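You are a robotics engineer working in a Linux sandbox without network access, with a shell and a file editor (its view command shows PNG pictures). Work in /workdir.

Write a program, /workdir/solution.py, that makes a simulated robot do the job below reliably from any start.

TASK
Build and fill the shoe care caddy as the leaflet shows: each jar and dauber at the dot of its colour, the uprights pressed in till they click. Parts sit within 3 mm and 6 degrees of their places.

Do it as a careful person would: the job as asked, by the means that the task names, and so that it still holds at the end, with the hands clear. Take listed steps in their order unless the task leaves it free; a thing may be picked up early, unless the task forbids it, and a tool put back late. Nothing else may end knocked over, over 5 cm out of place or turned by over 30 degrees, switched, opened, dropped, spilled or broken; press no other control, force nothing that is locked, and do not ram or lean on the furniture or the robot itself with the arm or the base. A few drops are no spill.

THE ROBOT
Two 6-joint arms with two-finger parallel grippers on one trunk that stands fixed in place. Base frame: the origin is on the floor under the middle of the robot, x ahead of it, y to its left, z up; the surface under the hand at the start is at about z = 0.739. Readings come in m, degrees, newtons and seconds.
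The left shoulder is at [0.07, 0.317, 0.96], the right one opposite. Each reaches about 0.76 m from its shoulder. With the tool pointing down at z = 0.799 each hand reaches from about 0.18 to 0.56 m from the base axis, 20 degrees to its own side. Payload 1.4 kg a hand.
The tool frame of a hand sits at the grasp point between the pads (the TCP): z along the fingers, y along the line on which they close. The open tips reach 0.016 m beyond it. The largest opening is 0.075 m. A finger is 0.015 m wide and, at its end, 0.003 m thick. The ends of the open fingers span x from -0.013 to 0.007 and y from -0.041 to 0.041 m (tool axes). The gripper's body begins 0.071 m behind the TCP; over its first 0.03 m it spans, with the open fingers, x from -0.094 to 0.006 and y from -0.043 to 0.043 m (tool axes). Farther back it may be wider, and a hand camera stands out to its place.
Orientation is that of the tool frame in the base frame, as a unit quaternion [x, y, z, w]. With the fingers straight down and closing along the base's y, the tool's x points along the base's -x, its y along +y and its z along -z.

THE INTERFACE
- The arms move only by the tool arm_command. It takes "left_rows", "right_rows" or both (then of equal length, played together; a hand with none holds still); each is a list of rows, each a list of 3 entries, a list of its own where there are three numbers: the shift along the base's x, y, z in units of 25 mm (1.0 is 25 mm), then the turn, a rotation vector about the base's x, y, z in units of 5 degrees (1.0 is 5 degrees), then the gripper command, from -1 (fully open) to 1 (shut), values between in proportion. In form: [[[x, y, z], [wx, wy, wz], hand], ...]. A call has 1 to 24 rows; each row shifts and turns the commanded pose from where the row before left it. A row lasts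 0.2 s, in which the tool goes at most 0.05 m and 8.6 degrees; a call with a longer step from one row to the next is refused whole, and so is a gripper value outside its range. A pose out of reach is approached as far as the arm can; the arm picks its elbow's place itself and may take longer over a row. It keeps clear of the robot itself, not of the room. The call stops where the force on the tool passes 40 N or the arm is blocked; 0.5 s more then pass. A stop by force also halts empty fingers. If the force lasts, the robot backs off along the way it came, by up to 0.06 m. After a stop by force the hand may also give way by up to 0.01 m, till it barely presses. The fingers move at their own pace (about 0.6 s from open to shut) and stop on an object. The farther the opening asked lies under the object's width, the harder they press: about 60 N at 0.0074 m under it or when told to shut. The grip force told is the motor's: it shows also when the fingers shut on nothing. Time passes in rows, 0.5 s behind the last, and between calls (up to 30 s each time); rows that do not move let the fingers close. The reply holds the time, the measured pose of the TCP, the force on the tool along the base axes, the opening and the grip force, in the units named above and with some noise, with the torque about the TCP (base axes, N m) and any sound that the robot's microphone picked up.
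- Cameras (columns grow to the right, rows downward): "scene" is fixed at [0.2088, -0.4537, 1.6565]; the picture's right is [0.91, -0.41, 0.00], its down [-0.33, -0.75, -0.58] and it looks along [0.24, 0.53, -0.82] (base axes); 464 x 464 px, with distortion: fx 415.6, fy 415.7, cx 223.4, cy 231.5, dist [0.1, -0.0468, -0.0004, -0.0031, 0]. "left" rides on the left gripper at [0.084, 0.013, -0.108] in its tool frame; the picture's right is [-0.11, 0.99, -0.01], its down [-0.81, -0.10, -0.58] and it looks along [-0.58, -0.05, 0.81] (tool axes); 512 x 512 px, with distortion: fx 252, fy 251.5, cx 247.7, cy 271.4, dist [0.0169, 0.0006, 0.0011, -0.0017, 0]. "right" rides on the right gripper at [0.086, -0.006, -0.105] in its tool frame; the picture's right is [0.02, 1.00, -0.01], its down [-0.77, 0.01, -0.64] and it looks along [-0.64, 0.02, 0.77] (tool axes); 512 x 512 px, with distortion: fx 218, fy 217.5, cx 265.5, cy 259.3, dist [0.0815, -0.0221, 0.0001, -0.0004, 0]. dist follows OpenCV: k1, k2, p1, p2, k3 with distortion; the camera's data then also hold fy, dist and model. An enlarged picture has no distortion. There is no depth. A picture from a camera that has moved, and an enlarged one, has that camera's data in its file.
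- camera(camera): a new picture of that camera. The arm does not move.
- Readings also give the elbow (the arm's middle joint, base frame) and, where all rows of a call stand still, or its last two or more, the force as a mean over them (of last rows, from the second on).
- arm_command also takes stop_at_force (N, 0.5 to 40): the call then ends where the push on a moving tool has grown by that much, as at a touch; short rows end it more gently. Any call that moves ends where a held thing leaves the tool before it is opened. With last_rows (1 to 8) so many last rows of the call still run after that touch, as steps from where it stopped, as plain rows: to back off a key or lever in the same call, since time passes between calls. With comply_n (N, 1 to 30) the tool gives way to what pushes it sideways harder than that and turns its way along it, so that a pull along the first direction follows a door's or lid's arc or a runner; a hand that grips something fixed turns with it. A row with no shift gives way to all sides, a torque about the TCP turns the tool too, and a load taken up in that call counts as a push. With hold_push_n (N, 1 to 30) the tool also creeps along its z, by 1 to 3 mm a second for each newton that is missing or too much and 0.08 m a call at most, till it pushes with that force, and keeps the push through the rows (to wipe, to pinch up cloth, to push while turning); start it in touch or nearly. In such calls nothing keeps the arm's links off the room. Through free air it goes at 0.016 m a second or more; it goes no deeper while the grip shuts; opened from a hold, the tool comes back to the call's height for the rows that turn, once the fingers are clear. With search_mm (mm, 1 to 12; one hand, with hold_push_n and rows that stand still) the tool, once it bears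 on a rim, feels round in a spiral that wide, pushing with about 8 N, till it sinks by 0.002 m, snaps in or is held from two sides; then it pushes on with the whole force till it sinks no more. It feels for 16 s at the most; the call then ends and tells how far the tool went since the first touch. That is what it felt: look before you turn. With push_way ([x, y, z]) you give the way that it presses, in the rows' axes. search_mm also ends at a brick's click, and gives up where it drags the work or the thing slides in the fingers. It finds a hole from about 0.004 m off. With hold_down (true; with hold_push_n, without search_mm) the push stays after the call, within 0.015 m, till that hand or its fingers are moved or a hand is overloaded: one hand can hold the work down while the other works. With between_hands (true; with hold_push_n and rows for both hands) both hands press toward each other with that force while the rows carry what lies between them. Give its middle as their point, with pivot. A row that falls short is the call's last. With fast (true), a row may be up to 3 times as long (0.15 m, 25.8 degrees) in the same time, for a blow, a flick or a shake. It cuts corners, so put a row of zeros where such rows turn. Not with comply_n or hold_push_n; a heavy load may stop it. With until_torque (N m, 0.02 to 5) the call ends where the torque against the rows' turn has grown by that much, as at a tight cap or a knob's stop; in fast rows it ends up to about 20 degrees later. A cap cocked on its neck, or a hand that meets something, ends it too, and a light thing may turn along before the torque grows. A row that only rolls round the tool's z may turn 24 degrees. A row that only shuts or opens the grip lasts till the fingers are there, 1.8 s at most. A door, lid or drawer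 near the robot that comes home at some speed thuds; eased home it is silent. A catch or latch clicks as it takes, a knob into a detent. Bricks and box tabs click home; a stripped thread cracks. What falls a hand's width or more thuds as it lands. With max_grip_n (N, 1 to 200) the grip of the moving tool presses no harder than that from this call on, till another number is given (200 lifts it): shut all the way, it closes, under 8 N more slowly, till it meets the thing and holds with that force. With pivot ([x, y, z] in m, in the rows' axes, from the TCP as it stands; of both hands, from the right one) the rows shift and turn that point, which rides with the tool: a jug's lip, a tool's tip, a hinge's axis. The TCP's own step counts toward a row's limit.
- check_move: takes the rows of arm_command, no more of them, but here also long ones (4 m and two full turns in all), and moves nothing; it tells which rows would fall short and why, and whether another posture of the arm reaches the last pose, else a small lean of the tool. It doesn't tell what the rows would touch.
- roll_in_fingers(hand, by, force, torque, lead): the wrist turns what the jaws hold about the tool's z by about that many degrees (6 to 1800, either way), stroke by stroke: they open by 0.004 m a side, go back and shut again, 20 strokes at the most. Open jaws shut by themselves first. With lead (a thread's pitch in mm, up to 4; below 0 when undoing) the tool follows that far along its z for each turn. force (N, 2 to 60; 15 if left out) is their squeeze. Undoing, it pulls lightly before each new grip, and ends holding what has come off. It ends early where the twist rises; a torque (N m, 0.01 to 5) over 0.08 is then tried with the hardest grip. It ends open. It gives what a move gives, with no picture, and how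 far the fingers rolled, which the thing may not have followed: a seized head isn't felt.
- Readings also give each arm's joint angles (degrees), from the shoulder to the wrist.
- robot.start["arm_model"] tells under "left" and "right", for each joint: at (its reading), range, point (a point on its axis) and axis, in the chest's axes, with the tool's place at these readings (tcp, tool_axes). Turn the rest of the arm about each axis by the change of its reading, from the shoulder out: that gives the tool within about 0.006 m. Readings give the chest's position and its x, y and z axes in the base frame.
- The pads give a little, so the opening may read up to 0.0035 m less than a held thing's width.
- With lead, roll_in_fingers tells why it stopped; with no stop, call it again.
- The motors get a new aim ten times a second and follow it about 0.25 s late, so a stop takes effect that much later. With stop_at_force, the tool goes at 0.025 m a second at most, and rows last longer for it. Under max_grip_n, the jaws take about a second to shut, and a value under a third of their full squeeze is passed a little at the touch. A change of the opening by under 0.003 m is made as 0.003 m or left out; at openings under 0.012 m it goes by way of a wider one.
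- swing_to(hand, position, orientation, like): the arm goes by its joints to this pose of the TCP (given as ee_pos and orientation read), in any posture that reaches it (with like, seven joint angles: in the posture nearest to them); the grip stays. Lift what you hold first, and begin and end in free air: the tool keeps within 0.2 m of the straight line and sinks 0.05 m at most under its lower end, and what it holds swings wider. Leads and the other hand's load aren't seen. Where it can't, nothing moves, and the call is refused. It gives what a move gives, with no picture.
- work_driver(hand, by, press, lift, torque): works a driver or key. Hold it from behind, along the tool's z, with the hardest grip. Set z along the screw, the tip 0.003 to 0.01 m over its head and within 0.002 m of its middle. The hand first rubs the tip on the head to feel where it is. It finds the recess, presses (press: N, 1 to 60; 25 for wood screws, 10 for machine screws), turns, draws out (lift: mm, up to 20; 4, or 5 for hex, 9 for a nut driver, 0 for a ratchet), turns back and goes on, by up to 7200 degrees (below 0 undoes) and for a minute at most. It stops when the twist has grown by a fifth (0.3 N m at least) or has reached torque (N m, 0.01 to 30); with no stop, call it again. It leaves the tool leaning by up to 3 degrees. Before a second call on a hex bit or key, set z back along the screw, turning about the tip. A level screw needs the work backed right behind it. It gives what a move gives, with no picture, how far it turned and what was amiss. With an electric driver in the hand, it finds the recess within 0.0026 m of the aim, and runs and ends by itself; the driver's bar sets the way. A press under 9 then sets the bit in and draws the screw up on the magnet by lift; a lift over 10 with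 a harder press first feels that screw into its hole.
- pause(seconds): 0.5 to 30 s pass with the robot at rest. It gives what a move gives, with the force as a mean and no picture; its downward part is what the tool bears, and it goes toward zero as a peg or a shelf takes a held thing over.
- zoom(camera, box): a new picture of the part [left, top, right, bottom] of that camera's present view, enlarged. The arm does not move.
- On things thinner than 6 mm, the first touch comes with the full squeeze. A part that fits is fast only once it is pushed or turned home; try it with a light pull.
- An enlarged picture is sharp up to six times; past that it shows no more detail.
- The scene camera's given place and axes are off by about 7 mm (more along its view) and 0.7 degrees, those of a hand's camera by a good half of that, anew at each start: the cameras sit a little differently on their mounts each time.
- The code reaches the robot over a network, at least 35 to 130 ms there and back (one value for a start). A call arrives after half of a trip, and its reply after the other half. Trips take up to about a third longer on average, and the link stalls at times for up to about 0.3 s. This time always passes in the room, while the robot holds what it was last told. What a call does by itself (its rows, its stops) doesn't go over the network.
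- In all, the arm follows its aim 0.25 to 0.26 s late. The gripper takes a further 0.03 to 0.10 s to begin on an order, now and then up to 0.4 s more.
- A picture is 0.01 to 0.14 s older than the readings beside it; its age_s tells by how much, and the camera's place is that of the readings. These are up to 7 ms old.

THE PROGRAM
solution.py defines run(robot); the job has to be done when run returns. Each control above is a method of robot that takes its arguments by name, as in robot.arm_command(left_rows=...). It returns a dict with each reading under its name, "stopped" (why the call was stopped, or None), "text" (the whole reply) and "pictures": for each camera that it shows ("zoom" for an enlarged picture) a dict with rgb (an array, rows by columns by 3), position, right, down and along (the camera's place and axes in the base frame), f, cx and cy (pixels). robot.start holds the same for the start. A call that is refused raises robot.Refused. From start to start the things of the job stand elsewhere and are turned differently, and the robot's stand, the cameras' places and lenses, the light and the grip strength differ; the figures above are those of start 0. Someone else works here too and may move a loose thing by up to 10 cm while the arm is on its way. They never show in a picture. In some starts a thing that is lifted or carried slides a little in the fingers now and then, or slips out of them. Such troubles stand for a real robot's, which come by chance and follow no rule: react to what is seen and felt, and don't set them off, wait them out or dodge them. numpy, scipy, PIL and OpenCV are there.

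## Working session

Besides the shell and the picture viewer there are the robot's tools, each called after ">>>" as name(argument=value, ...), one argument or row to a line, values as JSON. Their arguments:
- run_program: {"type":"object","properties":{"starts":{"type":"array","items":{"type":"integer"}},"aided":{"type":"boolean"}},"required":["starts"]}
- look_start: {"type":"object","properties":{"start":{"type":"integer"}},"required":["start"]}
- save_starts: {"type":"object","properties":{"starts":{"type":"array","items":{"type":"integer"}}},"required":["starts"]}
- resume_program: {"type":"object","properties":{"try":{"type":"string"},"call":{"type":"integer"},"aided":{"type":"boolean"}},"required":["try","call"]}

Start 0 reads:
time: 0.0
left_ee_pos: [0.1578, 0.541, 0.9686]
left_orientation: [-0.001, 1.0, 0.007, -0.003]
left_wrist_force: [0.2, 0.7, -0.5]
left_moment: [-0.01, 0.03, 0.01]
left_grip_width: 0.075
left_grip_force: 0.1
left_joint angles: [-59.1, 1.3, 0.0, 106.0, 72.3, 90.8, -59.0]
left_elbow: [0.0731, 0.3221, 1.2241]
right_ee_pos: [0.3157, -0.3482, 0.9632]
right_orientation: [0.001, 1.0, -0.004, -0.003]
right_wrist_force: [0.3, -0.5, 0.5]
right_moment: [0.01, 0.0, -0.01]
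right_grip_width: 0.075
right_grip_force: 0.2
right_joint angles: [-8.8, 7.3, 0.0, 100.7, 72.4, 90.6, -8.7]
right_elbow: [0.1131, -0.3079, 1.222]
chest position: [0.0001, -0.0001, 0.96]
chest axes: [[1.0, 0.0, 0.0], [0.0, 1.0, 0.0], [0.0, 0.0, 1.0]]
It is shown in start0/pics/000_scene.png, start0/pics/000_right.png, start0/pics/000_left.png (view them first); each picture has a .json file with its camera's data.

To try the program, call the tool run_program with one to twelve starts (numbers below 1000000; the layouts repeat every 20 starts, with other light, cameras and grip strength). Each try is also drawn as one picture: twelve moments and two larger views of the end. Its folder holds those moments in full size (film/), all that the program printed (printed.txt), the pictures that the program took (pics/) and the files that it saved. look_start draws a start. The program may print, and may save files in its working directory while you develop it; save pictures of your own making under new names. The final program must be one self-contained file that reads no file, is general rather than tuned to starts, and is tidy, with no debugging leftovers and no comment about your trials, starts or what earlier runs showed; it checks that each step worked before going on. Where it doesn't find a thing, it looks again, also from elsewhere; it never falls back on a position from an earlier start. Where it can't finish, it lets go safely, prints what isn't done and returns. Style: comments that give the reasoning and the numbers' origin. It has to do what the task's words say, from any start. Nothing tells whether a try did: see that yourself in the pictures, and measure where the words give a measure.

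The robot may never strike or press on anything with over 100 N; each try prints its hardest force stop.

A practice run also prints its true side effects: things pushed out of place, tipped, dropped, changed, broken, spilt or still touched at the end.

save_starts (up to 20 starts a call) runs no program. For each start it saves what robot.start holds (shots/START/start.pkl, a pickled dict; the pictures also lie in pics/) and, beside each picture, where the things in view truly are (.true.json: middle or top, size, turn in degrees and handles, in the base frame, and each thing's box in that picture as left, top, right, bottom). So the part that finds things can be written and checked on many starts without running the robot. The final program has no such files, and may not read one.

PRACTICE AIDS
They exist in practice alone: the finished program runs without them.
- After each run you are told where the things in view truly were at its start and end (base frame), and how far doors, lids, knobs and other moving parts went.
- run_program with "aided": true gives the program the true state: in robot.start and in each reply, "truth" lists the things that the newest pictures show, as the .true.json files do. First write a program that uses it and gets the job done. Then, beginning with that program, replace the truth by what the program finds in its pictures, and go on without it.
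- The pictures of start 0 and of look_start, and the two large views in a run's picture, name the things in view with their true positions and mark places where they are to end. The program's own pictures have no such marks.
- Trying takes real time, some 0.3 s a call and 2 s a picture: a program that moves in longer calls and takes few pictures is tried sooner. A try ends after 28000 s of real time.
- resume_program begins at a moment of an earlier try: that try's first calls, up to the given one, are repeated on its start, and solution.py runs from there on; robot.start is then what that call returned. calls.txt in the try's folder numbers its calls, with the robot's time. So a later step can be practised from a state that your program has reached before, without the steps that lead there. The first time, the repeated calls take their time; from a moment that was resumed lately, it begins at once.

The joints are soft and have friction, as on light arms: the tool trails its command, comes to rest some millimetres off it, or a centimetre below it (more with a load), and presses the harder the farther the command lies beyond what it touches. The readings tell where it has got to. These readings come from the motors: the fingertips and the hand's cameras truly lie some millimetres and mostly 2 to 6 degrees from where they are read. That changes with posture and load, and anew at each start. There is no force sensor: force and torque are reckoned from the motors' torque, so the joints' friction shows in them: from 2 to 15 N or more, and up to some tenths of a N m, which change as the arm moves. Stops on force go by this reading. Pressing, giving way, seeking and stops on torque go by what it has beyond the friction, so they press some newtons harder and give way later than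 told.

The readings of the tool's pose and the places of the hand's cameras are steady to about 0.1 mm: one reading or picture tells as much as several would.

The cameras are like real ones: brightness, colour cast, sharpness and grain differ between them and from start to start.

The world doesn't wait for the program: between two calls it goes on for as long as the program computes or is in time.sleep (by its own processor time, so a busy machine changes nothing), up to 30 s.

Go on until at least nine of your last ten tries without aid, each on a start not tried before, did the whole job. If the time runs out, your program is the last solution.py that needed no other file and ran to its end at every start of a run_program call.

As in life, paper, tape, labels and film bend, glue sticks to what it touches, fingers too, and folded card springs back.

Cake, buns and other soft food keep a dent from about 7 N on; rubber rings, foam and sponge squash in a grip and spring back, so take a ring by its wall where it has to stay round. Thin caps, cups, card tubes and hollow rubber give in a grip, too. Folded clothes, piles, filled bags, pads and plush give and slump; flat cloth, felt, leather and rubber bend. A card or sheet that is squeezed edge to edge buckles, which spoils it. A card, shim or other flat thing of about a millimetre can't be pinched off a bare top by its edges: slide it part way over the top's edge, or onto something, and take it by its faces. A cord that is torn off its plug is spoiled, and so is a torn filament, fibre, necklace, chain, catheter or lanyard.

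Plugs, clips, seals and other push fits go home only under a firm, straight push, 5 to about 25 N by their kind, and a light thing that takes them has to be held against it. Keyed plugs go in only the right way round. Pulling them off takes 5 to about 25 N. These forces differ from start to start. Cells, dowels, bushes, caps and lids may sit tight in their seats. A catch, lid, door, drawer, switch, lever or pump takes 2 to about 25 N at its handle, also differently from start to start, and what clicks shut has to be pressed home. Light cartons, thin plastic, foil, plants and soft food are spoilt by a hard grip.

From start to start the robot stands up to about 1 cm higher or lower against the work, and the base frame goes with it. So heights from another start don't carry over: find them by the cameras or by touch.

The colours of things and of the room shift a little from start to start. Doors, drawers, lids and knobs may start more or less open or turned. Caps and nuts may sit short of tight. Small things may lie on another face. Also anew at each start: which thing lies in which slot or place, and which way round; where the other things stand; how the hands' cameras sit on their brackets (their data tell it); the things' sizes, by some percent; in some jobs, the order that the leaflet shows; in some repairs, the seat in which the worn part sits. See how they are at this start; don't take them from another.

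```bash
cd /workdir; ls -laR . | head -50; for f in start0/pics/*.json; do echo $f; cat $f; echo; done; nproc; free -g; python3 -c "import cv2, scipy, numpy; print(cv2.__version__, scipy.__version__, numpy.__version__)"; pip list 2>/dev/null
```

```text
.:
total 16
drwxr-xr-x  4 agent agent 4096 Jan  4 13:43 .
drwxr-xr-x 22 root  root  4096 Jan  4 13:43 ..
drwxr-xr-x  2 agent agent 4096 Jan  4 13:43 pics
drwxr-xr-x  3 agent agent 4096 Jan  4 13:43 start0

./pics:
total 8
drwxr-xr-x 2 agent agent 4096 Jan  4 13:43 .
drwxr-xr-x 4 agent agent 4096 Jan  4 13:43 ..

./start0:
total 12
drwxr-xr-x 3 agent agent 4096 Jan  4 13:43 .
drwxr-xr-x 4 agent agent 4096 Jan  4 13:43 ..
drwxr-xr-x 2 agent agent 4096 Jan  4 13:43 pics

./start0/pics:
total 944
drwxr-xr-x 2 agent agent   4096 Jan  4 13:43 .
drwxr-xr-x 3 agent agent   4096 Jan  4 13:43 ..
-rw-r--r-- 1 agent agent    276 Jan  1  1970 000_left.json
-rw-r--r-- 1 agent agent 331648 Jan  1  1970 000_left.png
-rw-r--r-- 1 agent agent    279 Jan  1  1970 000_right.json
-rw-r--r-- 1 agent agent 308090 Jan  1  1970 000_right.png
-rw-r--r-- 1 agent agent    275 Jan  1  1970 000_scene.json
-rw-r--r-- 1 agent agent 299776 Jan  1  1970 000_scene.png
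start0/pics/000_left.json
{"position": [0.0735, 0.5539, 1.0778], "right": [0.1066, 0.9939, 0.0274], "down": [0.8112, -0.1029, 0.5757], "along": [0.575, -0.0393, -0.8172], "f": 252.0, "cx": 247.7, "cy": 271.4, "fy": 251.5, "dist": [0.0169, 0.0006, 0.0011, -0.0017, 0], "model": "radial", "age_s": 0.028}
start0/pics/000_right.json
{"position": [0.2304, -0.3533, 1.0688], "right": [-0.0216, 0.9998, -0.0025], "down": [0.7737, 0.0183, 0.6333], "along": [0.6331, 0.0117, -0.7739], "f": 218.0, "cx": 265.5, "cy": 259.3, "fy": 217.5, "dist": [0.0815, -0.0221, 0.0001, -0.0004, 0], "model": "radial", "age_s": 0.035}
start0/pics/000_scene.json
{"position": [0.2088, -0.4537, 1.6565], "right": [0.9136, -0.4067, 0.0], "down": [-0.3319, -0.7455, -0.5781], "along": [0.2351, 0.5281, -0.816], "f": 415.6, "cx": 223.4, "cy": 231.5, "fy": 415.7, "dist": [0.1, -0.0468, -0.0004, -0.0031, 0], "model": "radial", "age_s": 0.043}
2
               total        used        free      shared  buff/cache   available
Mem:               3           0           3           0           0           3
Swap:              0           0           0
4.12.0 1.16.1 2.3.5
```

View /workdir/start0/pics/000_scene.png

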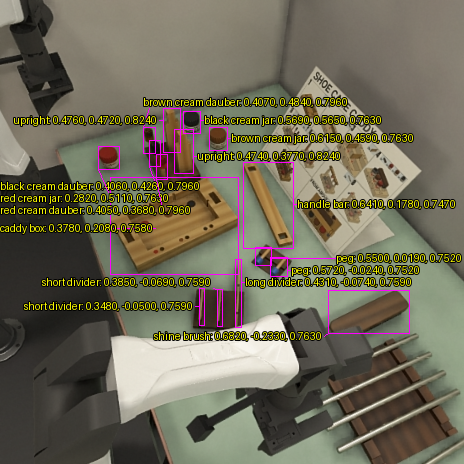

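View /workdir/start0/pics/000_right.png

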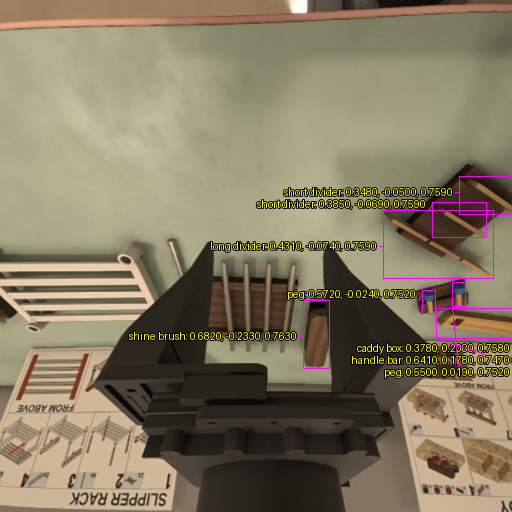

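View /workdir/start0/pics/000_left.png

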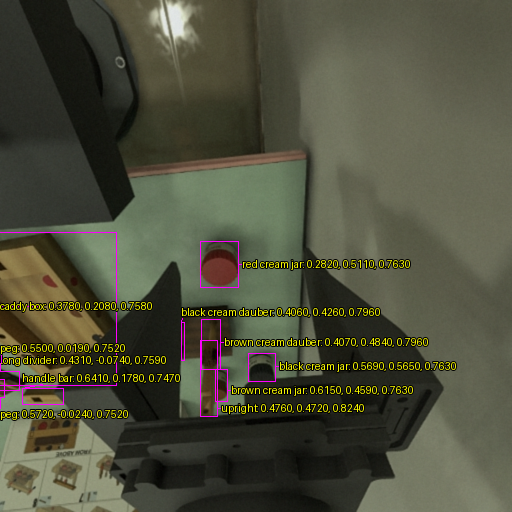

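>>> save_starts(
  starts=[0,1,2,3,4,5,6,7,8,9,10,11,12,13,14,15,16,17,18,19],
)

```text
shots/0: start.pkl, pics/000_scene.true.json, pics/000_right.true.json, pics/000_left.true.json
shots/1: start.pkl, pics/000_scene.true.json, pics/000_right.true.json, pics/000_left.true.json
shots/2: start.pkl, pics/000_scene.true.json, pics/000_right.true.json, pics/000_left.true.json
shots/3: start.pkl, pics/000_scene.true.json, pics/000_right.true.json, pics/000_left.true.json
shots/4: start.pkl, pics/000_scene.true.json, pics/000_right.true.json, pics/000_left.true.json
shots/5: start.pkl, pics/000_scene.true.json, pics/000_right.true.json, pics/000_left.true.json
shots/6: start.pkl, pics/000_scene.true.json, pics/000_right.true.json, pics/000_left.true.json
shots/7: start.pkl, pics/000_scene.true.json, pics/000_right.true.json, pics/000_left.true.json
shots/8: start.pkl, pics/000_scene.true.json, pics/000_right.true.json, pics/000_left.true.json
shots/9: start.pkl, pics/000_scene.true.json, pics/000_right.true.json, pics/000_left.true.json
shots/10: start.pkl, pics/000_scene.true.json, pics/000_right.true.json, pics/000_left.true.json
shots/11: start.pkl, pics/000_scene.true.json, pics/000_right.true.json, pics/000_left.true.json
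shots/12: start.pkl, pics/000_scene.true.json, pics/000_right.true.json, pics/000_left.true.json
shots/13: start.pkl, pics/000_scene.true.json, pics/000_right.true.json, pics/000_left.true.json
shots/14: start.pkl, pics/000_scene.true.json, pics/000_right.true.json, pics/000_left.true.json
shots/15: start.pkl, pics/000_scene.true.json, pics/000_right.true.json, pics/000_left.true.json
shots/16: start.pkl, pics/000_scene.true.json, pics/000_right.true.json, pics/000_left.true.json
shots/17: start.pkl, pics/000_scene.true.json, pics/000_right.true.json, pics/000_left.true.json
shots/18: start.pkl, pics/000_scene.true.json, pics/000_right.true.json, pics/000_left.true.json
shots/19: start.pkl, pics/000_scene.true.json, pics/000_right.true.json, pics/000_left.true.json
```

```bash
cd /workdir; cat > solution.py <<'EOF'
import numpy as np
from PIL import Image
def run(robot):
    print(robot.start.keys())
    print(robot.start['text'])
    print(robot.start.get('truth'))
    print(robot.start['arm_model'])
    for i,b in enumerate([[250,60,440,250],[280,60,360,140],[330,110,410,190],[270,120,350,200],[290,170,370,250],[340,160,420,240],[105,150,245,290],[110,170,190,250],[170,170,250,250],[130,100,230,200],[180,240,300,340]]):
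        r=robot.zoom(camera='scene',box=b)
        print({k:v for k,v in r['pictures']['zoom'].items() if k!='rgb'}, r['pictures']['zoom']['rgb'].shape)
EOF
```

```text
(no output)
```

>>> run_program(
  starts=[0],
  aided=true,
)

```text
start 0: the program ran to its end; ended at 1 s after 11 calls; force stops 0; side effects: none; picture: runs/002_start0/film.png
truly, at the start (base frame, m): caddy box middle [0.378, 0.208, 0.758], turned -174.0 degrees; long divider middle [0.431, -0.074, 0.759], turned -118.0 degrees; short divider middle [0.348, -0.05, 0.759], turned 152.0 degrees; short divider middle [0.385, -0.069, 0.759], turned 152.0 degrees; shine brush middle [0.682, -0.233, 0.763], turned -178.0 degrees; handle bar middle [0.641, 0.178, 0.747], turned -98.0 degrees; black cream jar middle [0.569, 0.565, 0.763], turned 86.0 degrees; black cream dauber middle [0.406, 0.426, 0.796], turned -102.0 degrees; brown cream jar middle [0.615, 0.459, 0.763], turned -103.0 degrees; brown cream dauber middle [0.407, 0.484, 0.796], turned -92.0 degrees; red cream jar middle [0.282, 0.511, 0.763], turned -123.0 degrees; red cream dauber middle [0.405, 0.368, 0.796], turned 56.0 degrees; peg middle [0.55, 0.019, 0.752], turned -63.0 degrees; peg middle [0.572, -0.024, 0.752], turned -63.0 degrees; upright middle [0.476, 0.472, 0.824], turned -89.0 degrees; upright middle [0.474, 0.377, 0.824], turned -90.0 degrees
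truly, at the end (base frame, m): caddy box middle [0.378, 0.208, 0.758], turned -174.0 degrees; long divider middle [0.431, -0.074, 0.759], turned -118.0 degrees; short divider middle [0.348, -0.05, 0.759], turned 152.0 degrees; short divider middle [0.385, -0.069, 0.759], turned 152.0 degrees; shine brush middle [0.682, -0.233, 0.763], turned -178.0 degrees; handle bar middle [0.641, 0.178, 0.747], turned -98.0 degrees; black cream jar middle [0.569, 0.565, 0.763], turned 86.0 degrees; black cream dauber middle [0.406, 0.426, 0.796], turned -102.0 degrees; brown cream jar middle [0.615, 0.459, 0.763], turned -103.0 degrees; brown cream dauber middle [0.407, 0.484, 0.796], turned -92.0 degrees; red cream jar middle [0.282, 0.511, 0.763], turned -123.0 degrees; red cream dauber middle [0.405, 0.368, 0.796], turned 56.0 degrees; peg middle [0.55, 0.019, 0.752], turned -63.0 degrees; peg middle [0.572, -0.024, 0.752], turned -63.0 degrees; upright middle [0.476, 0.472, 0.824], turned -89.0 degrees; upright middle [0.474, 0.377, 0.824], turned -90.0 degrees
0.2088, -0.4537,  1.6565]), 'right': array([ 0.9136, -0.4067,  0.    ]), 'down': array([-0.3319, -0.7455, -0.5781]), 'along': array([ 0.2351,  0.5281, -0.816 ]), 'f': 2435.6, 'cx': -328.1, 'cy': 991.1, 'age_s': 0.016} (464, 464, 3)
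{'position': array([ 0.2088, -0.4537,  1.6565]), 'right': array([ 0.9136, -0.4067,  0.    ]), 'down': array([-0.3319, -0.7455, -0.5781]), 'along': array([ 0.2351,  0.5281, -0.816 ]), 'f': 2435.6, 'cx': -616.3, 'cy': 703.2, 'age_s': 0.04} (464, 464, 3)
{'position': array([ 0.2088, -0.4537,  1.6565]), 'right': array([ 0.9136, -0.4067,  0.    ]), 'down': array([-0.3319, -0.7455, -0.5781]), 'along': array([ 0.2351,  0.5281, -0.816 ]), 'f': 2428.0, 'cx': -270.8, 'cy': 646.4, 'age_s': 0.03} (464, 464, 3)
{'position': array([ 0.2088, -0.4537,  1.6565]), 'right': array([ 0.9136, -0.4067,  0.    ]), 'down': array([-0.3319, -0.7455, -0.5781]), 'along': array([ 0.2351,  0.5281, -0.816 ]), 'f': 2420.5, 'cx': -385.0, 'cy': 356.5, 'age_s': 0.044} (464, 464, 3)
{'position': array([ 0.2088, -0.4537,  1.6565]), 'right': array([ 0.9136, -0.4067,  0.    ]), 'down': array([-0.3319, -0.7455, -0.5781]), 'along': array([ 0.2351,  0.5281, -0.816 ]), 'f': 2430.6, 'cx': -672.7, 'cy': 414.4, 'age_s': 0.024} (464, 464, 3)
{'position': array([ 0.2088, -0.4537,  1.6565]), 'right': array([ 0.9136, -0.4067,  0.    ]), 'down': array([-0.3319, -0.7455, -0.5781]), 'along': array([ 0.2351,  0.5281, -0.816 ]), 'f': 1382.3, 'cx': 390.8, 'cy': 269.8, 'age_s': 0.015} (464, 464, 3)
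{'position': array([ 0.2088, -0.4537,  1.6565]), 'right': array([ 0.9136, -0.4067,  0.    ]), 'down': array([-0.3319, -0.7455, -0.5781]), 'along': array([ 0.2351,  0.5281, -0.816 ]), 'f': 2418.0, 'cx': 655.5, 'cy': 356.6, 'age_s': 0.018} (464, 464, 3)
{'position': array([ 0.2088, -0.4537,  1.6565]), 'right': array([ 0.9136, -0.4067,  0.    ]), 'down': array([-0.3319, -0.7455, -0.5781]), 'along': array([ 0.2351,  0.5281, -0.816 ]), 'f': 2415.5, 'cx': 309.4, 'cy': 356.3, 'age_s': 0.042} (464, 464, 3)
{'position': array([ 0.2088, -0.4537,  1.6565]), 'right': array([ 0.9136, -0.4067,  0.    ]), 'down': array([-0.3319, -0.7455, -0.5781]), 'along': array([ 0.2351,  0.5281, -0.816 ]), 'f': 1941.2, 'cx': 432.7, 'cy': 609.0, 'age_s': 0.032} (464, 464, 3)
{'position': array([ 0.2088, -0.4537,  1.6565]), 'right': array([ 0.9136, -0.4067,  0.    ]), 'down': array([-0.3319, -0.7455, -0.5781]), 'along': array([ 0.2351,  0.5281, -0.816 ]), 'f': 1610.4, 'cx': 167.6, 'cy': 6.6, 'age_s': 0.022} (464, 464, 3)
```

```bash
cd /workdir; ls -R runs/002_start0; head -c 9000 runs/002_start0/printed.txt; cat shots/0/pics/000_scene.true.json | head -c 1000
```

```text
runs/002_start0:
calls.txt
film
film.png
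pics
printed.txt
solution.py

runs/002_start0/film:
00_0s.png
01_0s.png
02_0s.png
03_0s.png
04_0s.png
05_0s.png
06_1s.png
07_1s.png
08_1s.png
09_1s.png
10_1s.png
11_1s.png

runs/002_start0/pics:
000_left.json
000_left.png
000_right.json
000_right.png
000_scene.json
000_scene.png
001_zoom.json
001_zoom.png
002_zoom.json
002_zoom.png
003_zoom.json
003_zoom.png
004_zoom.json
004_zoom.png
005_zoom.json
005_zoom.png
006_zoom.json
006_zoom.png
007_zoom.json
007_zoom.png
008_zoom.json
008_zoom.png
009_zoom.json
009_zoom.png
010_zoom.json
010_zoom.png
011_zoom.json
011_zoom.png
dict_keys(['stopped', 'text', 'time', 'left_ee_pos', 'left_orientation', 'left_wrist_force', 'left_moment', 'left_grip_width', 'left_grip_force', 'left_joint angles', 'left_elbow', 'right_ee_pos', 'right_orientation', 'right_wrist_force', 'right_moment', 'right_grip_width', 'right_grip_force', 'right_joint angles', 'right_elbow', 'chest position', 'chest axes', 'truth', 'pictures', 'arm_model'])
time: 0.0
left_ee_pos: [0.1578, 0.541, 0.9686]
left_orientation: [-0.001, 1.0, 0.007, -0.003]
left_wrist_force: [0.2, 0.7, -0.5]
left_moment: [-0.01, 0.03, 0.01]
left_grip_width: 0.075
left_grip_force: 0.1
left_joint angles: [-59.1, 1.3, 0.0, 106.0, 72.3, 90.8, -59.0]
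left_elbow: [0.0731, 0.3221, 1.2241]
right_ee_pos: [0.3157, -0.3482, 0.9632]
right_orientation: [0.001, 1.0, -0.004, -0.003]
right_wrist_force: [0.3, -0.5, 0.5]
right_moment: [0.01, 0.0, -0.01]
right_grip_width: 0.075
right_grip_force: 0.2
right_joint angles: [-8.8, 7.3, 0.0, 100.7, 72.4, 90.6, -8.7]
right_elbow: [0.1131, -0.3079, 1.222]
chest position: [0.0001, -0.0001, 0.96]
chest axes: [[1.0, 0.0, 0.0], [0.0, 1.0, 0.0], [0.0, 0.0, 1.0]]
[{'name': 'caddy box', 'centre': [0.378, 0.208, 0.758], 'size': [0.294, 0.171, 0.038], 'yaw': -174.0, 'tilt': 0, 'foot_top_z': [0.739, 0.777]}, {'name': 'long divider', 'centre': [0.431, -0.074, 0.759], 'size': [0.218, 0.005, 0.03], 'yaw': -118.0, 'tilt': 0, 'foot_top_z': [0.744, 0.774]}, {'name': 'short divider', 'centre': [0.348, -0.05, 0.759], 'size': [0.005, 0.08, 0.03], 'yaw': 152.0, 'tilt': 0, 'foot_top_z': [0.744, 0.774]}, {'name': 'short divider', 'centre': [0.385, -0.069, 0.759], 'size': [0.005, 0.08, 0.03], 'yaw': 152.0, 'tilt': 0, 'foot_top_z': [0.744, 0.774]}, {'name': 'shine brush', 'centre': [0.682, -0.233, 0.763], 'size': [0.195, 0.049, 0.048], 'yaw': -178.0, 'tilt': 0, 'foot_top_z': [0.739, 0.787]}, {'name': 'handle bar', 'centre': [0.641, 0.178, 0.747], 'size': [0.303, 0.038, 0.017], 'yaw': -98.0, 'tilt': 0, 'foot_top_z': [0.739, 0.756]}, {'name': 'black cream jar', 'centre': [0.569, 0.565, 0.763], 'size': [0.053, 0.053, 0.048], 'yaw': 86.0, 'tilt': 0, 'foot_top_z': [0.739, 0.787]}, {'name': 'black cream dauber', 'centre': [0.406, 0.426, 0.796], 'size': [0.026, 0.026, 0.104], 'yaw': -102.0, 'tilt': 0, 'foot_top_z': [0.744, 0.848]}, {'name': 'brown cream jar', 'centre': [0.615, 0.459, 0.763], 'size': [0.053, 0.053, 0.048], 'yaw': -103.0, 'tilt': 0, 'foot_top_z': [0.739, 0.787]}, {'name': 'brown cream dauber', 'centre':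 [0.407, 0.484, 0.796], 'size': [0.026, 0.026, 0.104], 'yaw': -92.0, 'tilt': 0, 'foot_top_z': [0.744, 0.848]}, {'name': 'red cream jar', 'centre': [0.282, 0.511, 0.763], 'size': [0.053, 0.053, 0.048], 'yaw': -123.0, 'tilt': 0, 'foot_top_z': [0.739, 0.787]}, {'name': 'red cream dauber', 'centre': [0.405, 0.368, 0.796], 'size': [0.026, 0.026, 0.104], 'yaw': 56.0, 'tilt': 0, 'foot_top_z': [0.744, 0.848]}, {'name': 'peg', 'centre': [0.55, 0.019, 0.752], 'size': [0.017, 0.06, 0.017], 'yaw': -63.0, 'tilt': 0, 'foot_top_z': [0.743, 0.76]}, {'name': 'peg', 'centre': [0.572, -0.024, 0.752], 'size': [0.017, 0.06, 0.017], 'yaw': -63.0, 'tilt': 0, 'foot_top_z': [0.743, 0.76]}, {'name': 'upright', 'centre': [0.476, 0.472, 0.824], 'size': [0.017, 0.042, 0.159], 'yaw': -89.0, 'tilt': 0, 'foot_top_z': [0.744, 0.903]}, {'name': 'upright', 'centre': [0.474, 0.377, 0.824], 'size': [0.017, 0.042, 0.159], 'yaw': -90.0, 'tilt': 0, 'foot_top_z': [0.744, 0.903]}]
{'left': {'at': [-59.1, 1.3, 0.0, 106.0, 72.25, 90.77, -58.96], 'range': [[-148.0, 173.0], [-88.0, 118.0], [0.0, 0.0], [2.0, 175.0], [-88.0, 88.0], [2.0, 178.0], [-118.0, 118.0]], 'point': [[0.06, 0.3, -0.0409], [0.0703, 0.3171, 0.0], [0.0703, 0.3171, 0.0], [0.0734, 0.3223, 0.2639], [0.2027, 0.5383, 0.2483], [0.2232, 0.5727, 0.1747], [0.2027, 0.5393, 0.139]], 'axis': [[0.0, 0.0, -1.0], [-0.858, 0.5136, 0.0], [0.0, 0.0, 0.0], [-0.858, 0.5136, 0.0], [-0.858, 0.5136, 0.0], [0.5136, 0.858, 0.0078], [0.0075, -0.0136, 0.9999]], 'slides': [False, False, False, False, False, False, False], 'tcp': [0.1577, 0.541, 0.0084], 'tool_axes': [[-1.0, -0.0025, 0.0075], [-0.0024, 0.9999, 0.0136], [-0.0075, 0.0136, -0.9999]]}, 'right': {'at': [-8.82, 7.26, 0.0, 100.72, 72.36, 90.61, -8.69], 'range': [[-148.0, 173.0], [-88.0, 118.0], [0.0, 0.0], [2.0, 175.0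], [-88.0, 88.0], [2.0, 178.0], [-118.0, 118.0]], 'point': [[0.06, -0.3, -0.0409], [0.0798, -0.303, 0.0], [0.0798, -0.303, 0.0], [0.1127, -0.3082, 0.2619], [0.3613, -0.3467, 0.2433], [0.3999, -0.3528, 0.1691], [0.3606, -0.347, 0.134]], 'axis': [[0.0, 0.0, 1.0], [0.1534, 0.9882, 0.0], [0.0, 0.0, 0.0], [0.1534, 0.9882, 0.0], [0.1534, 0.9882, 0.0], [-0.9882, 0.1534, 0.0059], [-0.0075, -0.0095, -0.9999]], 'slides': [False, False, False, False, False, False, False], 'tcp': [0.3156, -0.3482, 0.0034], 'tool_axes': [[-1.0, 0.0023, 0.0074], [0.0022, 1.0, -0.0095], [-0.0075, -0.0095, -0.9999]]}}
{'position': array([ 0.2088, -0.4537,  1.6565]), 'right': array([ 0.9136, -0.4067,  0.    ]), 'down': array([-0.3319, -0.7455, -0.5781]), 'along': array([ 0.2351,  0.5281, -0.816 ]), 'f': 1029.5, 'cx': -64.3, 'cy': 418.1, 'age_s': 0.026} (464, 464, 3)
{'position': array([ 0.2088, -0.4537,  1.6565]), 'right': array([ 0.9136, -0.4067,  0.    ]), 'down': array([-0.3319, -0.7455, -0.5781]), 'along': array([ 0.2351,  0.5281, -0.816 ]), 'f': 2435.6, 'cx': -328.1, 'cy': 991.1, 'age_s': 0.016} (464, 464, 3)
{'position': array([ 0.2088, -0.4537,  1.6565]), 'right': array([ 0.9136, -0.4067,  0.    ]), 'down': array([-0.3319, -0.7455, -0.5781]), 'along': array([ 0.2351,  0.5281, -0.816 ]), 'f': 2435.6, 'cx': -616.3, 'cy': 703.2, 'age_s': 0.04} (464, 464, 3)
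{'position': array([ 0.2088, -0.4537,  1.6565]), 'right': array([ 0.9136, -0.4067,  0.    ]), 'down': array([-0.3319, -0.7455, -0.5781]), 'along': array([ 0.2351,  0.5281, -0.816 ]), 'f': 2428.0, 'cx': -270.8, 'cy': 646.4, 'age_s': 0.03} (464, 464, 3)
{'position': array([ 0.2088, -0.4537,  1.6565]), 'right': array([ 0.9136, -0.4067,  0.    ]), 'down': array([-0.3319, -0.7455, -0.5781]), 'along': array([ 0.2351,  0.5281, -0.816 ]), 'f': 2420.5, 'cx': -385.0, 'cy': 356.5, 'age_s': 0.044} (464, 464, 3)
{'position': array([ 0.2088, -0.4537,  1.6565]), 'right': array([ 0.9136, -0.4067,  0.    ]), 'down': array([-0.3319, -0.7455, -0.5781]), 'along': array([ 0.2351,  0.5281, -0.816 ]), 'f': 2430.6, 'cx': -672.7, 'cy': 414.4, 'age_s': 0.024} (464, 464, 3)
{'position': array([ 0.2088, -0.4537,  1.6565]), 'right': array([ 0.9136, -0.4067,  0.    ]), 'down': array([-0.3319, -0.7455, -0.5781]), 'along': array([ 0.2351,  0.5281, -0.816 ]), 'f': 1382.3, 'cx': 390.8, 'cy': 269.8, 'age_s': 0.015} (464, 464, 3)
{'position': array([ 0.2088, -0.4537,  1.6565]), 'right': array([ 0.9136, -0.4067,  0.    ]), 'down': array([-0.3319, -0.7455, -0.5781]), 'along': array([ 0.2351,  0.5281, -0.816 ]), 'f': 2418.0, 'cx': 655.5, 'cy': 356.6, 'age_s': 0.018} (464, 464, 3)
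{'position': array([ 0.2088, -0.4537,  1.6565]), 'right': array([ 0.9136, -0.4067,  0.    ]), 'down': array([-0.3319, -0.7455, -0.5781]), 'along': array([ 0.2351,  0.5281, -0.816 ]), 'f': 2415.5, 'cx': 309.4, 'cy': 356.3, 'age_s': 0.042} (464, 464, 3)
{'position': array([ 0.2088, -0.4537,  1.6565]), 'right': array([ 0.9136, -0.4067,  0.    ]), 'down': array([-0.3319, -0.7455, -0.5781]), 'along': array([ 0.2351,  0.5281, -0.816 ]), 'f': 1941.2, 'cx': 432.7, 'cy': 609.0, 'age_s': 0.032} (464, 464, 3)
{'position': array([ 0.2088, -0.4537,  1.6565]), 'right': array([ 0.9136, -0.4067,  0.    ]), 'down': array([-0.3319, -0.7455, -0.5781]), 'along': array([ 0.2351,  0.5281, -0.816 ]), 'f': 1610.4, 'cx': 167.6, 'cy': 6.6, 'age_s': 0.022} (464, 464, 3)
{"time_s": 0.0, "things": [{"name": "caddy box", "centre": [0.378, 0.208, 0.758], "size": [0.294, 0.171, 0.038], "yaw": -174.0, "tilt": 0, "foot_top_z": [0.739, 0.777], "box": [110, 177, 238, 274]}, {"name": "long divider", "centre": [0.431, -0.074, 0.759], "size": [0.218, 0.005, 0.03], "yaw": -118.0, "tilt": 0, "foot_top_z": [0.744, 0.774], "box": [235, 259, 241, 327]}, {"name": "short divider", "centre": [0.348, -0.05, 0.759], "size": [0.005, 0.08, 0.03], "yaw": 152.0, "tilt": 0, "foot_top_z": [0.744, 0.774], "box": [199, 288, 204, 325]}, {"name": "short divider", "centre": [0.385, -0.069, 0.759], "size": [0.005, 0.08, 0.03], "yaw": 152.0, "tilt": 0, "foot_top_z": [0.744, 0.774], "box": [217, 289, 222, 326]}, {"name": "shine brush", "centre": [0.682, -0.233, 0.763], "size": [0.195, 0.049, 0.048], "yaw": -178.0, "tilt": 0, "foot_top_z": [0.739, 0.787], "box": [328, 290, 409, 333]}, {"name": "handle bar", "centre": [0.641, 0.178, 0.747], "size": [0.303, 0.038, 0.017], "yaw": -98.0, "ti
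```

View /workdir/runs/002_start0/film.png

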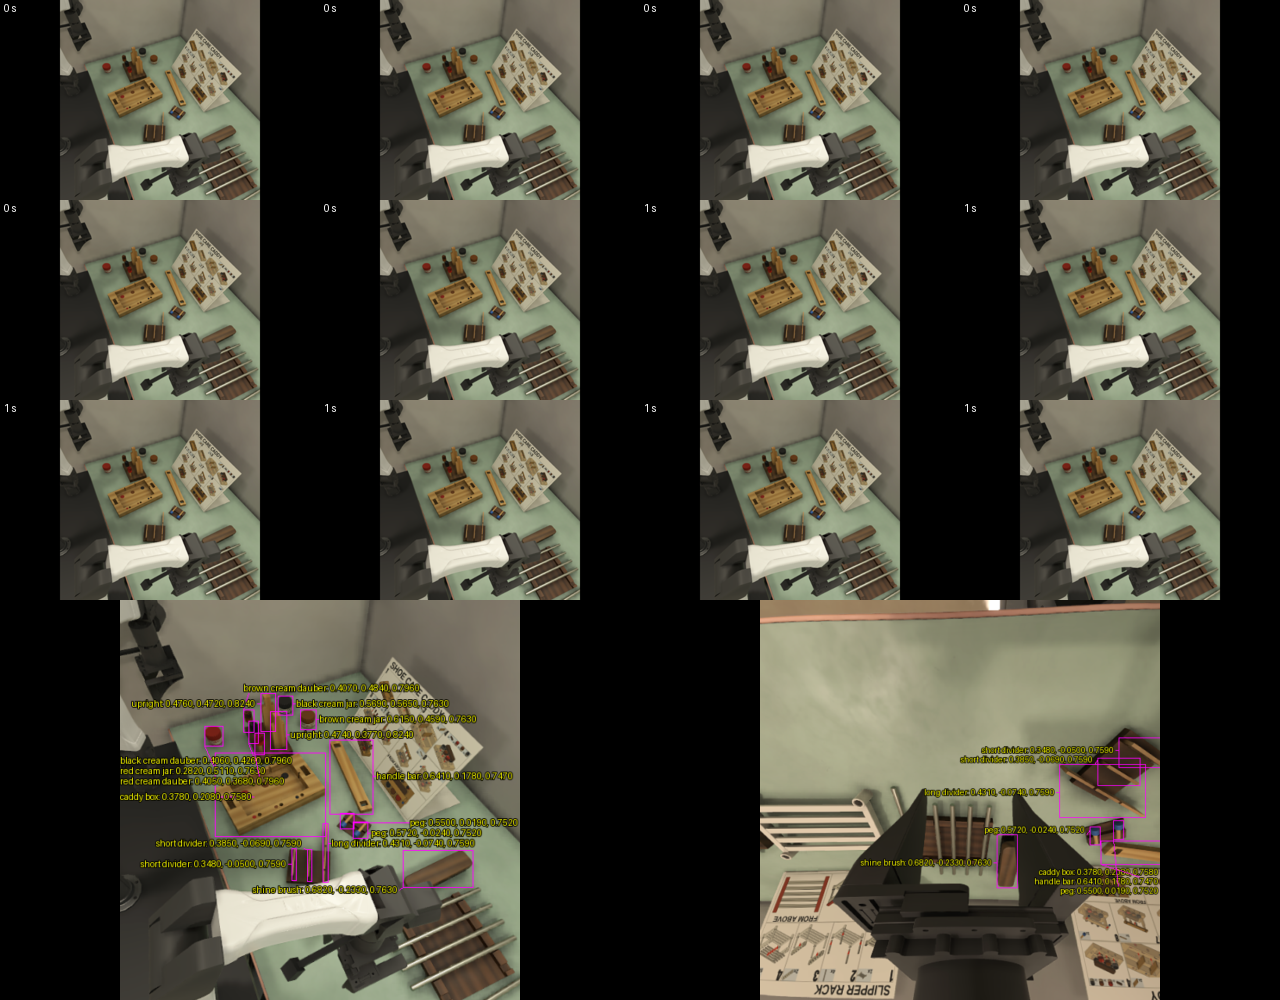

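```bash
cd /workdir; mkdir -p tools tmp; cat > tools/mont.py <<'EOF'
import sys, cv2, numpy as np
def mont(files, out, cols, scale=1.0, label=True):
    ims=[]
    for f in files:
        im=cv2.imread(f) if isinstance(f,str) else f
        if scale!=1: im=cv2.resize(im,None,fx=scale,fy=scale,interpolation=cv2.INTER_CUBIC if scale>1 else cv2.INTER_AREA)
        if label and isinstance(f,str): cv2.putText(im,'/'.join(f.split('/')[-3::2]),(3,12),0,0.4,(0,255,255),1)
        ims.append(im)
    h=max(i.shape[0] for i in ims); w=max(i.shape[1] for i in ims)
    rows=(len(ims)+cols-1)//cols
    M=np.zeros((rows*h,cols*w,3),np.uint8)
    for k,im in enumerate(ims):
        r,c=divmod(k,cols); M[r*h:r*h+im.shape[0],c*w:c*w+im.shape[1]]=im
    cv2.imwrite(out,M)
if __name__=='__main__':
    mont(sys.argv[4:],sys.argv[1],int(sys.argv[2]),float(sys.argv[3]))
EOF
python3 tools/mont.py tmp/a.png 3 1 runs/002_start0/pics/00[1-6]_zoom.png; python3 tools/mont.py tmp/b.png 3 1 runs/002_start0/pics/00[7-9]_zoom.png runs/002_start0/pics/01*_zoom.png
```

```text
(no output)
```

View /workdir/tmp/a.png

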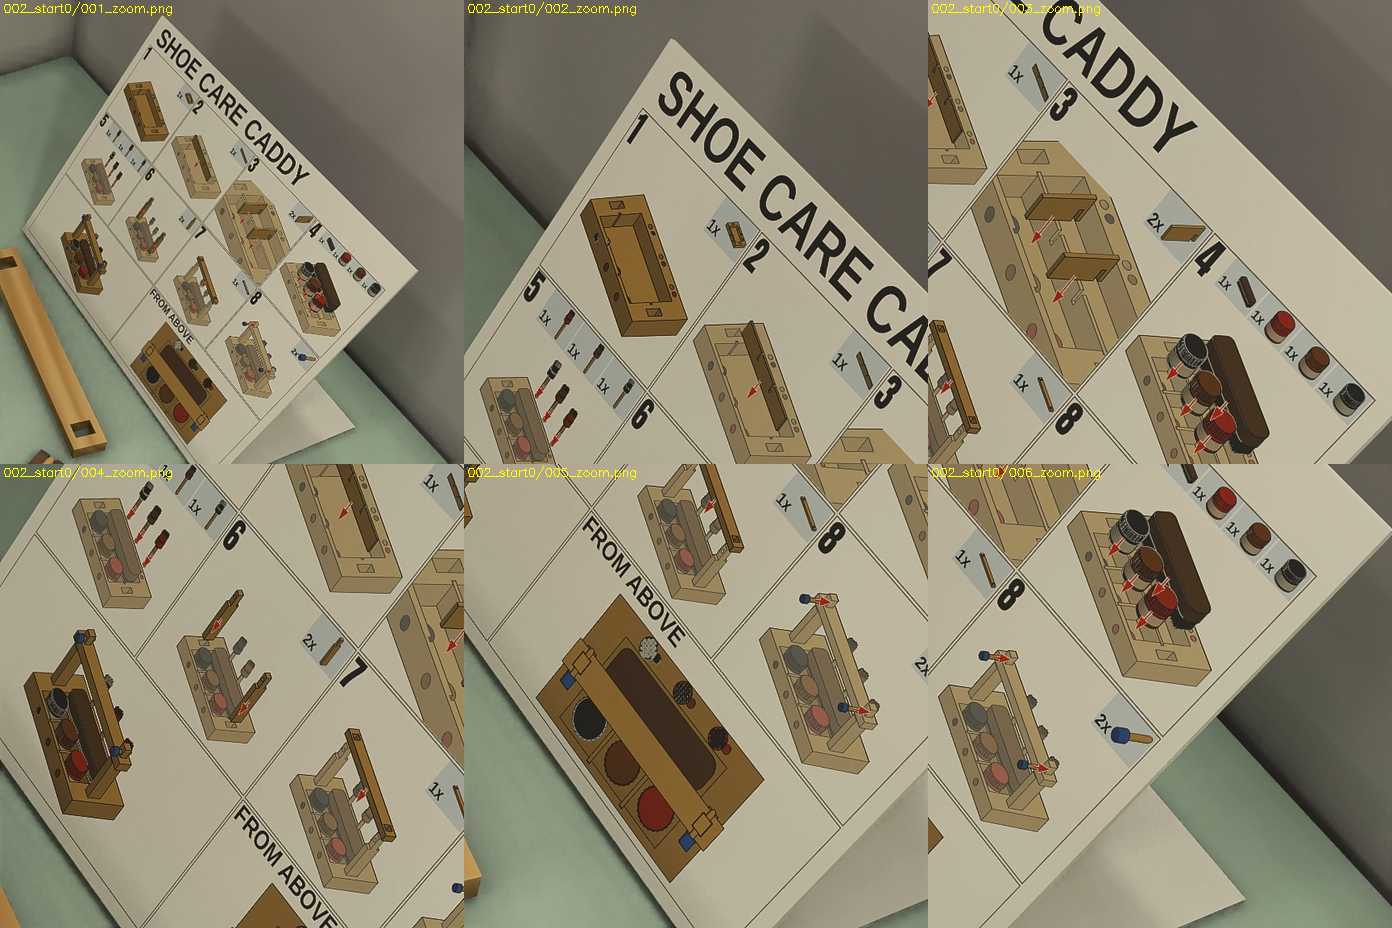

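View /workdir/tmp/b.png

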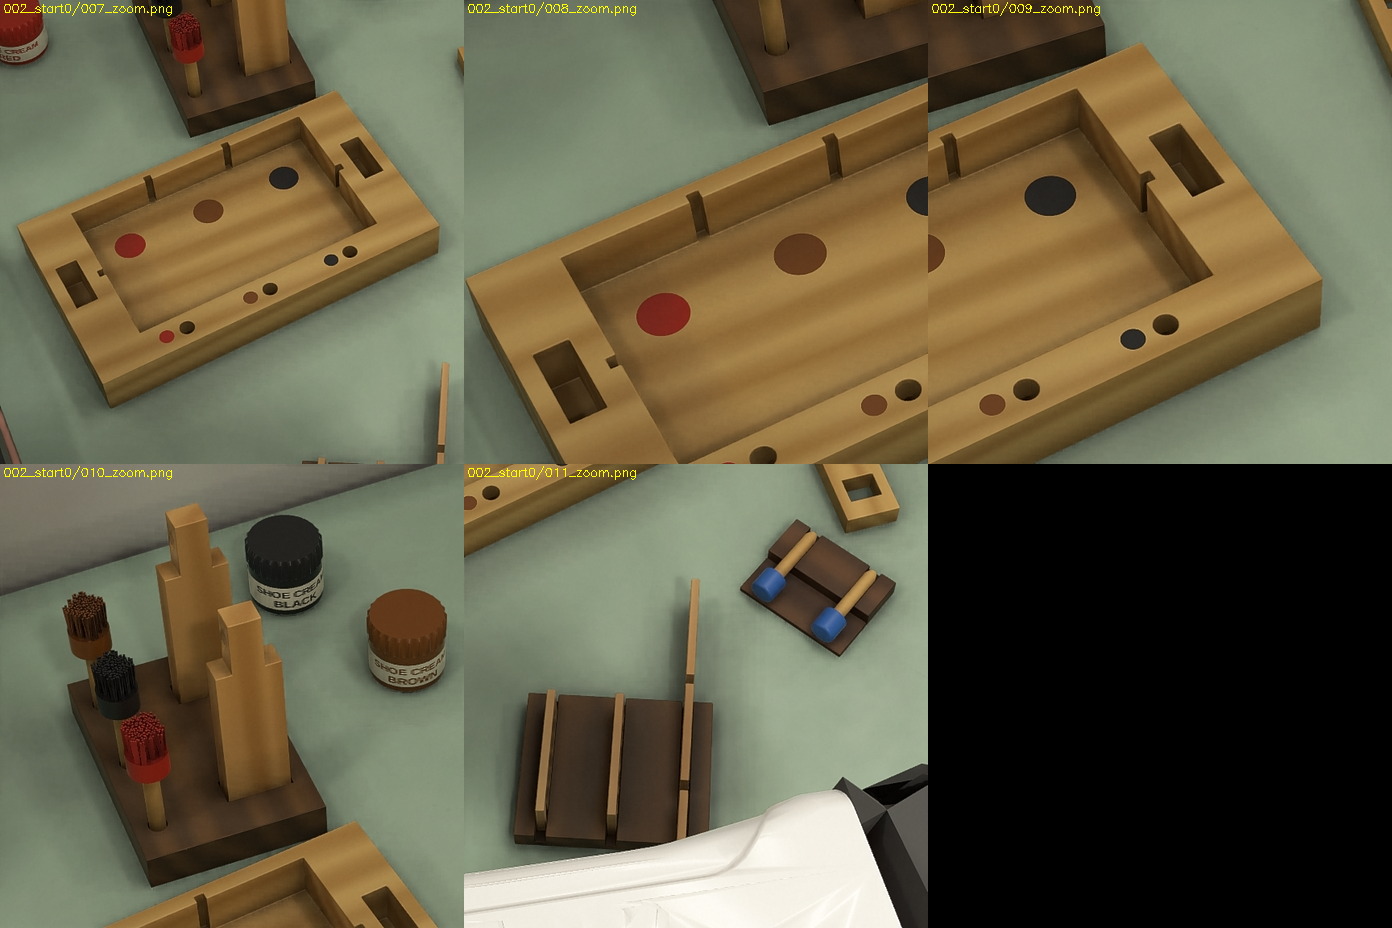

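```bash
cd /workdir; ls shots/0/pics; cat > tools/ov.py <<'EOF'
import pickle, cv2, json, sys, numpy as np
sys.path.insert(0,'tools')
from mont import mont
ims=[]
for s in range(20):
    d=pickle.load(open(f'shots/{s}/start.pkl','rb'))
    im=d['pictures']['scene']['rgb'][:,:,::-1].copy()
    cv2.putText(im,str(s),(5,20),0,0.7,(0,255,255),2)
    ims.append(im)
    p=d['pictures']['scene']
    print(s,p['position'],p['along'],p['f'],p['rgb'].shape, d['left_ee_pos'],d['right_ee_pos'])
mont(ims[:12],'tmp/a.png',4,0.9); mont(ims[12:],'tmp/b.png',4,0.9)
print({k:v for k,v in p.items() if k!='rgb'})
EOF
python3 tools/ov.py
```

```text
000_left.json
000_left.png
000_left.true.json
000_right.json
000_right.png
000_right.true.json
000_scene.json
000_scene.png
000_scene.true.json
0 [ 0.2088 -0.4537  1.6565] [ 0.2351  0.5281 -0.816 ] 415.6 (464, 464, 3) [0.1578, 0.541, 0.9686] [0.3157, -0.3482, 0.9632]
1 [-1.2303 -1.6372  2.3109] [ 0.5908  0.6152 -0.5219] 632.4 (464, 464, 3) [0.269, 0.3509, 0.9702] [0.2727, 0.0108, 0.968]
2 [-0.1523 -1.0997  1.2562] [ 0.5079  0.7903 -0.3427] 591.3 (464, 464, 3) [0.3551, 0.1735, 0.9596] [0.3128, -0.1178, 0.9598]
3 [0.2936 0.1448 1.886 ] [ 0.1665 -0.1737 -0.9706] 392.4 (464, 464, 3) [0.3164, 0.1063, 0.966] [0.2665, -0.4601, 1.0043]
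4 [ 0.1796 -0.6822  1.5337] [ 0.2914  0.5653 -0.7717] 510.1 (464, 464, 3) [0.3378, 0.2023, 0.9664] [0.2657, -0.0649, 0.9645]
5 [ 0.3515 -0.6643  1.5377] [ 0.0679  0.624  -0.7785] 479.5 (464, 464, 3) [0.3162, 0.2379, 0.9659] [0.2654, -0.0662, 0.9661]
6 [0.2189 0.0284 1.8665] [ 0.2123 -0.0095 -0.9772] 462.1 (464, 464, 3) [0.2996, 0.1477, 0.9646] [0.3219, -0.0876, 0.9637]
7 [-0.073  -1.0129  1.5315] [ 0.4081  0.6993 -0.5869] 626.1 (464, 464, 3) [0.3216, 0.0869, 0.9693] [0.3667, -0.2373, 0.9677]
8 [-0.0679 -0.9205  2.2208] [ 0.2614  0.5495 -0.7936] 645.1 (464, 464, 3) [0.2866, 0.2723, 1.0036] [0.2679, -0.0494, 0.9623]
9 [-0.4161 -1.224   1.773 ] [ 0.4891  0.6604 -0.5697] 632.4 (464, 464, 3) [0.3182, 0.0995, 0.9642] [0.3065, -0.1296, 0.9629]
10 [ 0.0102 -0.7545  1.9419] [ 0.2498  0.53   -0.8104] 645.1 (464, 464, 3) [0.3313, 0.2156, 0.966] [0.3195, -0.0962, 0.9658]
11 [-0.1358 -0.6323  1.9592] [ 0.3857  0.3975 -0.8326] 638.7 (464, 464, 3) [0.3381, 0.2057, 0.9658] [0.3136, -0.1126, 0.9653]
12 [-0.9223 -1.033   1.7803] [ 0.7242  0.4421 -0.5292] 626.1 (464, 464, 3) [0.2736, -0.0, 0.9674] [0.2944, -0.263, 0.9919]
13 [ 0.3246 -0.659   1.5393] [ 0.149   0.6276 -0.7641] 434.1 (464, 464, 3) [0.3236, 0.2247, 0.9607] [0.2664, -0.0593, 1.0029]
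14 [-0.768  -1.4064  2.1536] [ 0.538   0.5992 -0.5929] 638.7 (464, 464, 3) [0.3461, 0.1881, 0.9587] [0.3198, -0.0963, 0.9591]
15 [-0.0403 -0.827   1.1988] [ 0.5118  0.7811 -0.3577] 362.0 (464, 464, 3) [0.3317, 0.2107, 0.9595] [0.2602, -0.0796, 0.9994]
16 [ 0.2277 -0.2873  1.8424] [ 0.1773  0.1821 -0.9671] 431.3 (464, 464, 3) [0.3521, 0.1801, 0.9631] [0.3073, -0.1262, 0.9903]
17 [ 0.5155 -0.6308  1.4343] [-0.1101  0.8098 -0.5763] 523.2 (464, 464, 3) [0.2659, 0.34, 0.9633] [0.3159, -0.3485, 0.9602]
18 [ 0.1224 -0.6936  1.9358] [ 0.1887  0.5058 -0.8418] 626.1 (464, 464, 3) [0.3164, 0.2378, 1.0075] [0.2933, -0.4162, 0.9581]
19 [-0.1944 -0.6856  2.2734] [ 0.3186  0.4744 -0.8206] 619.9 (464, 464, 3) [0.1596, 0.5461, 1.0259] [0.2703, 0.0367, 0.9684]
{'position': array([-0.1944, -0.6856,  2.2734]), 'right': array([ 0.8301, -0.5576,  0.    ]), 'down': array([-0.4576, -0.6812, -0.5715]), 'along': array([ 0.3186,  0.4744, -0.8206]), 'f': 619.9, 'cx': 233.7, 'cy': 235.6, 'fy': 619.1, 'dist': array([ 0.0686, -0.0191,  0.0005, -0.0013,  0.    ]), 'model': 'radial', 'age_s': 0.048}
```

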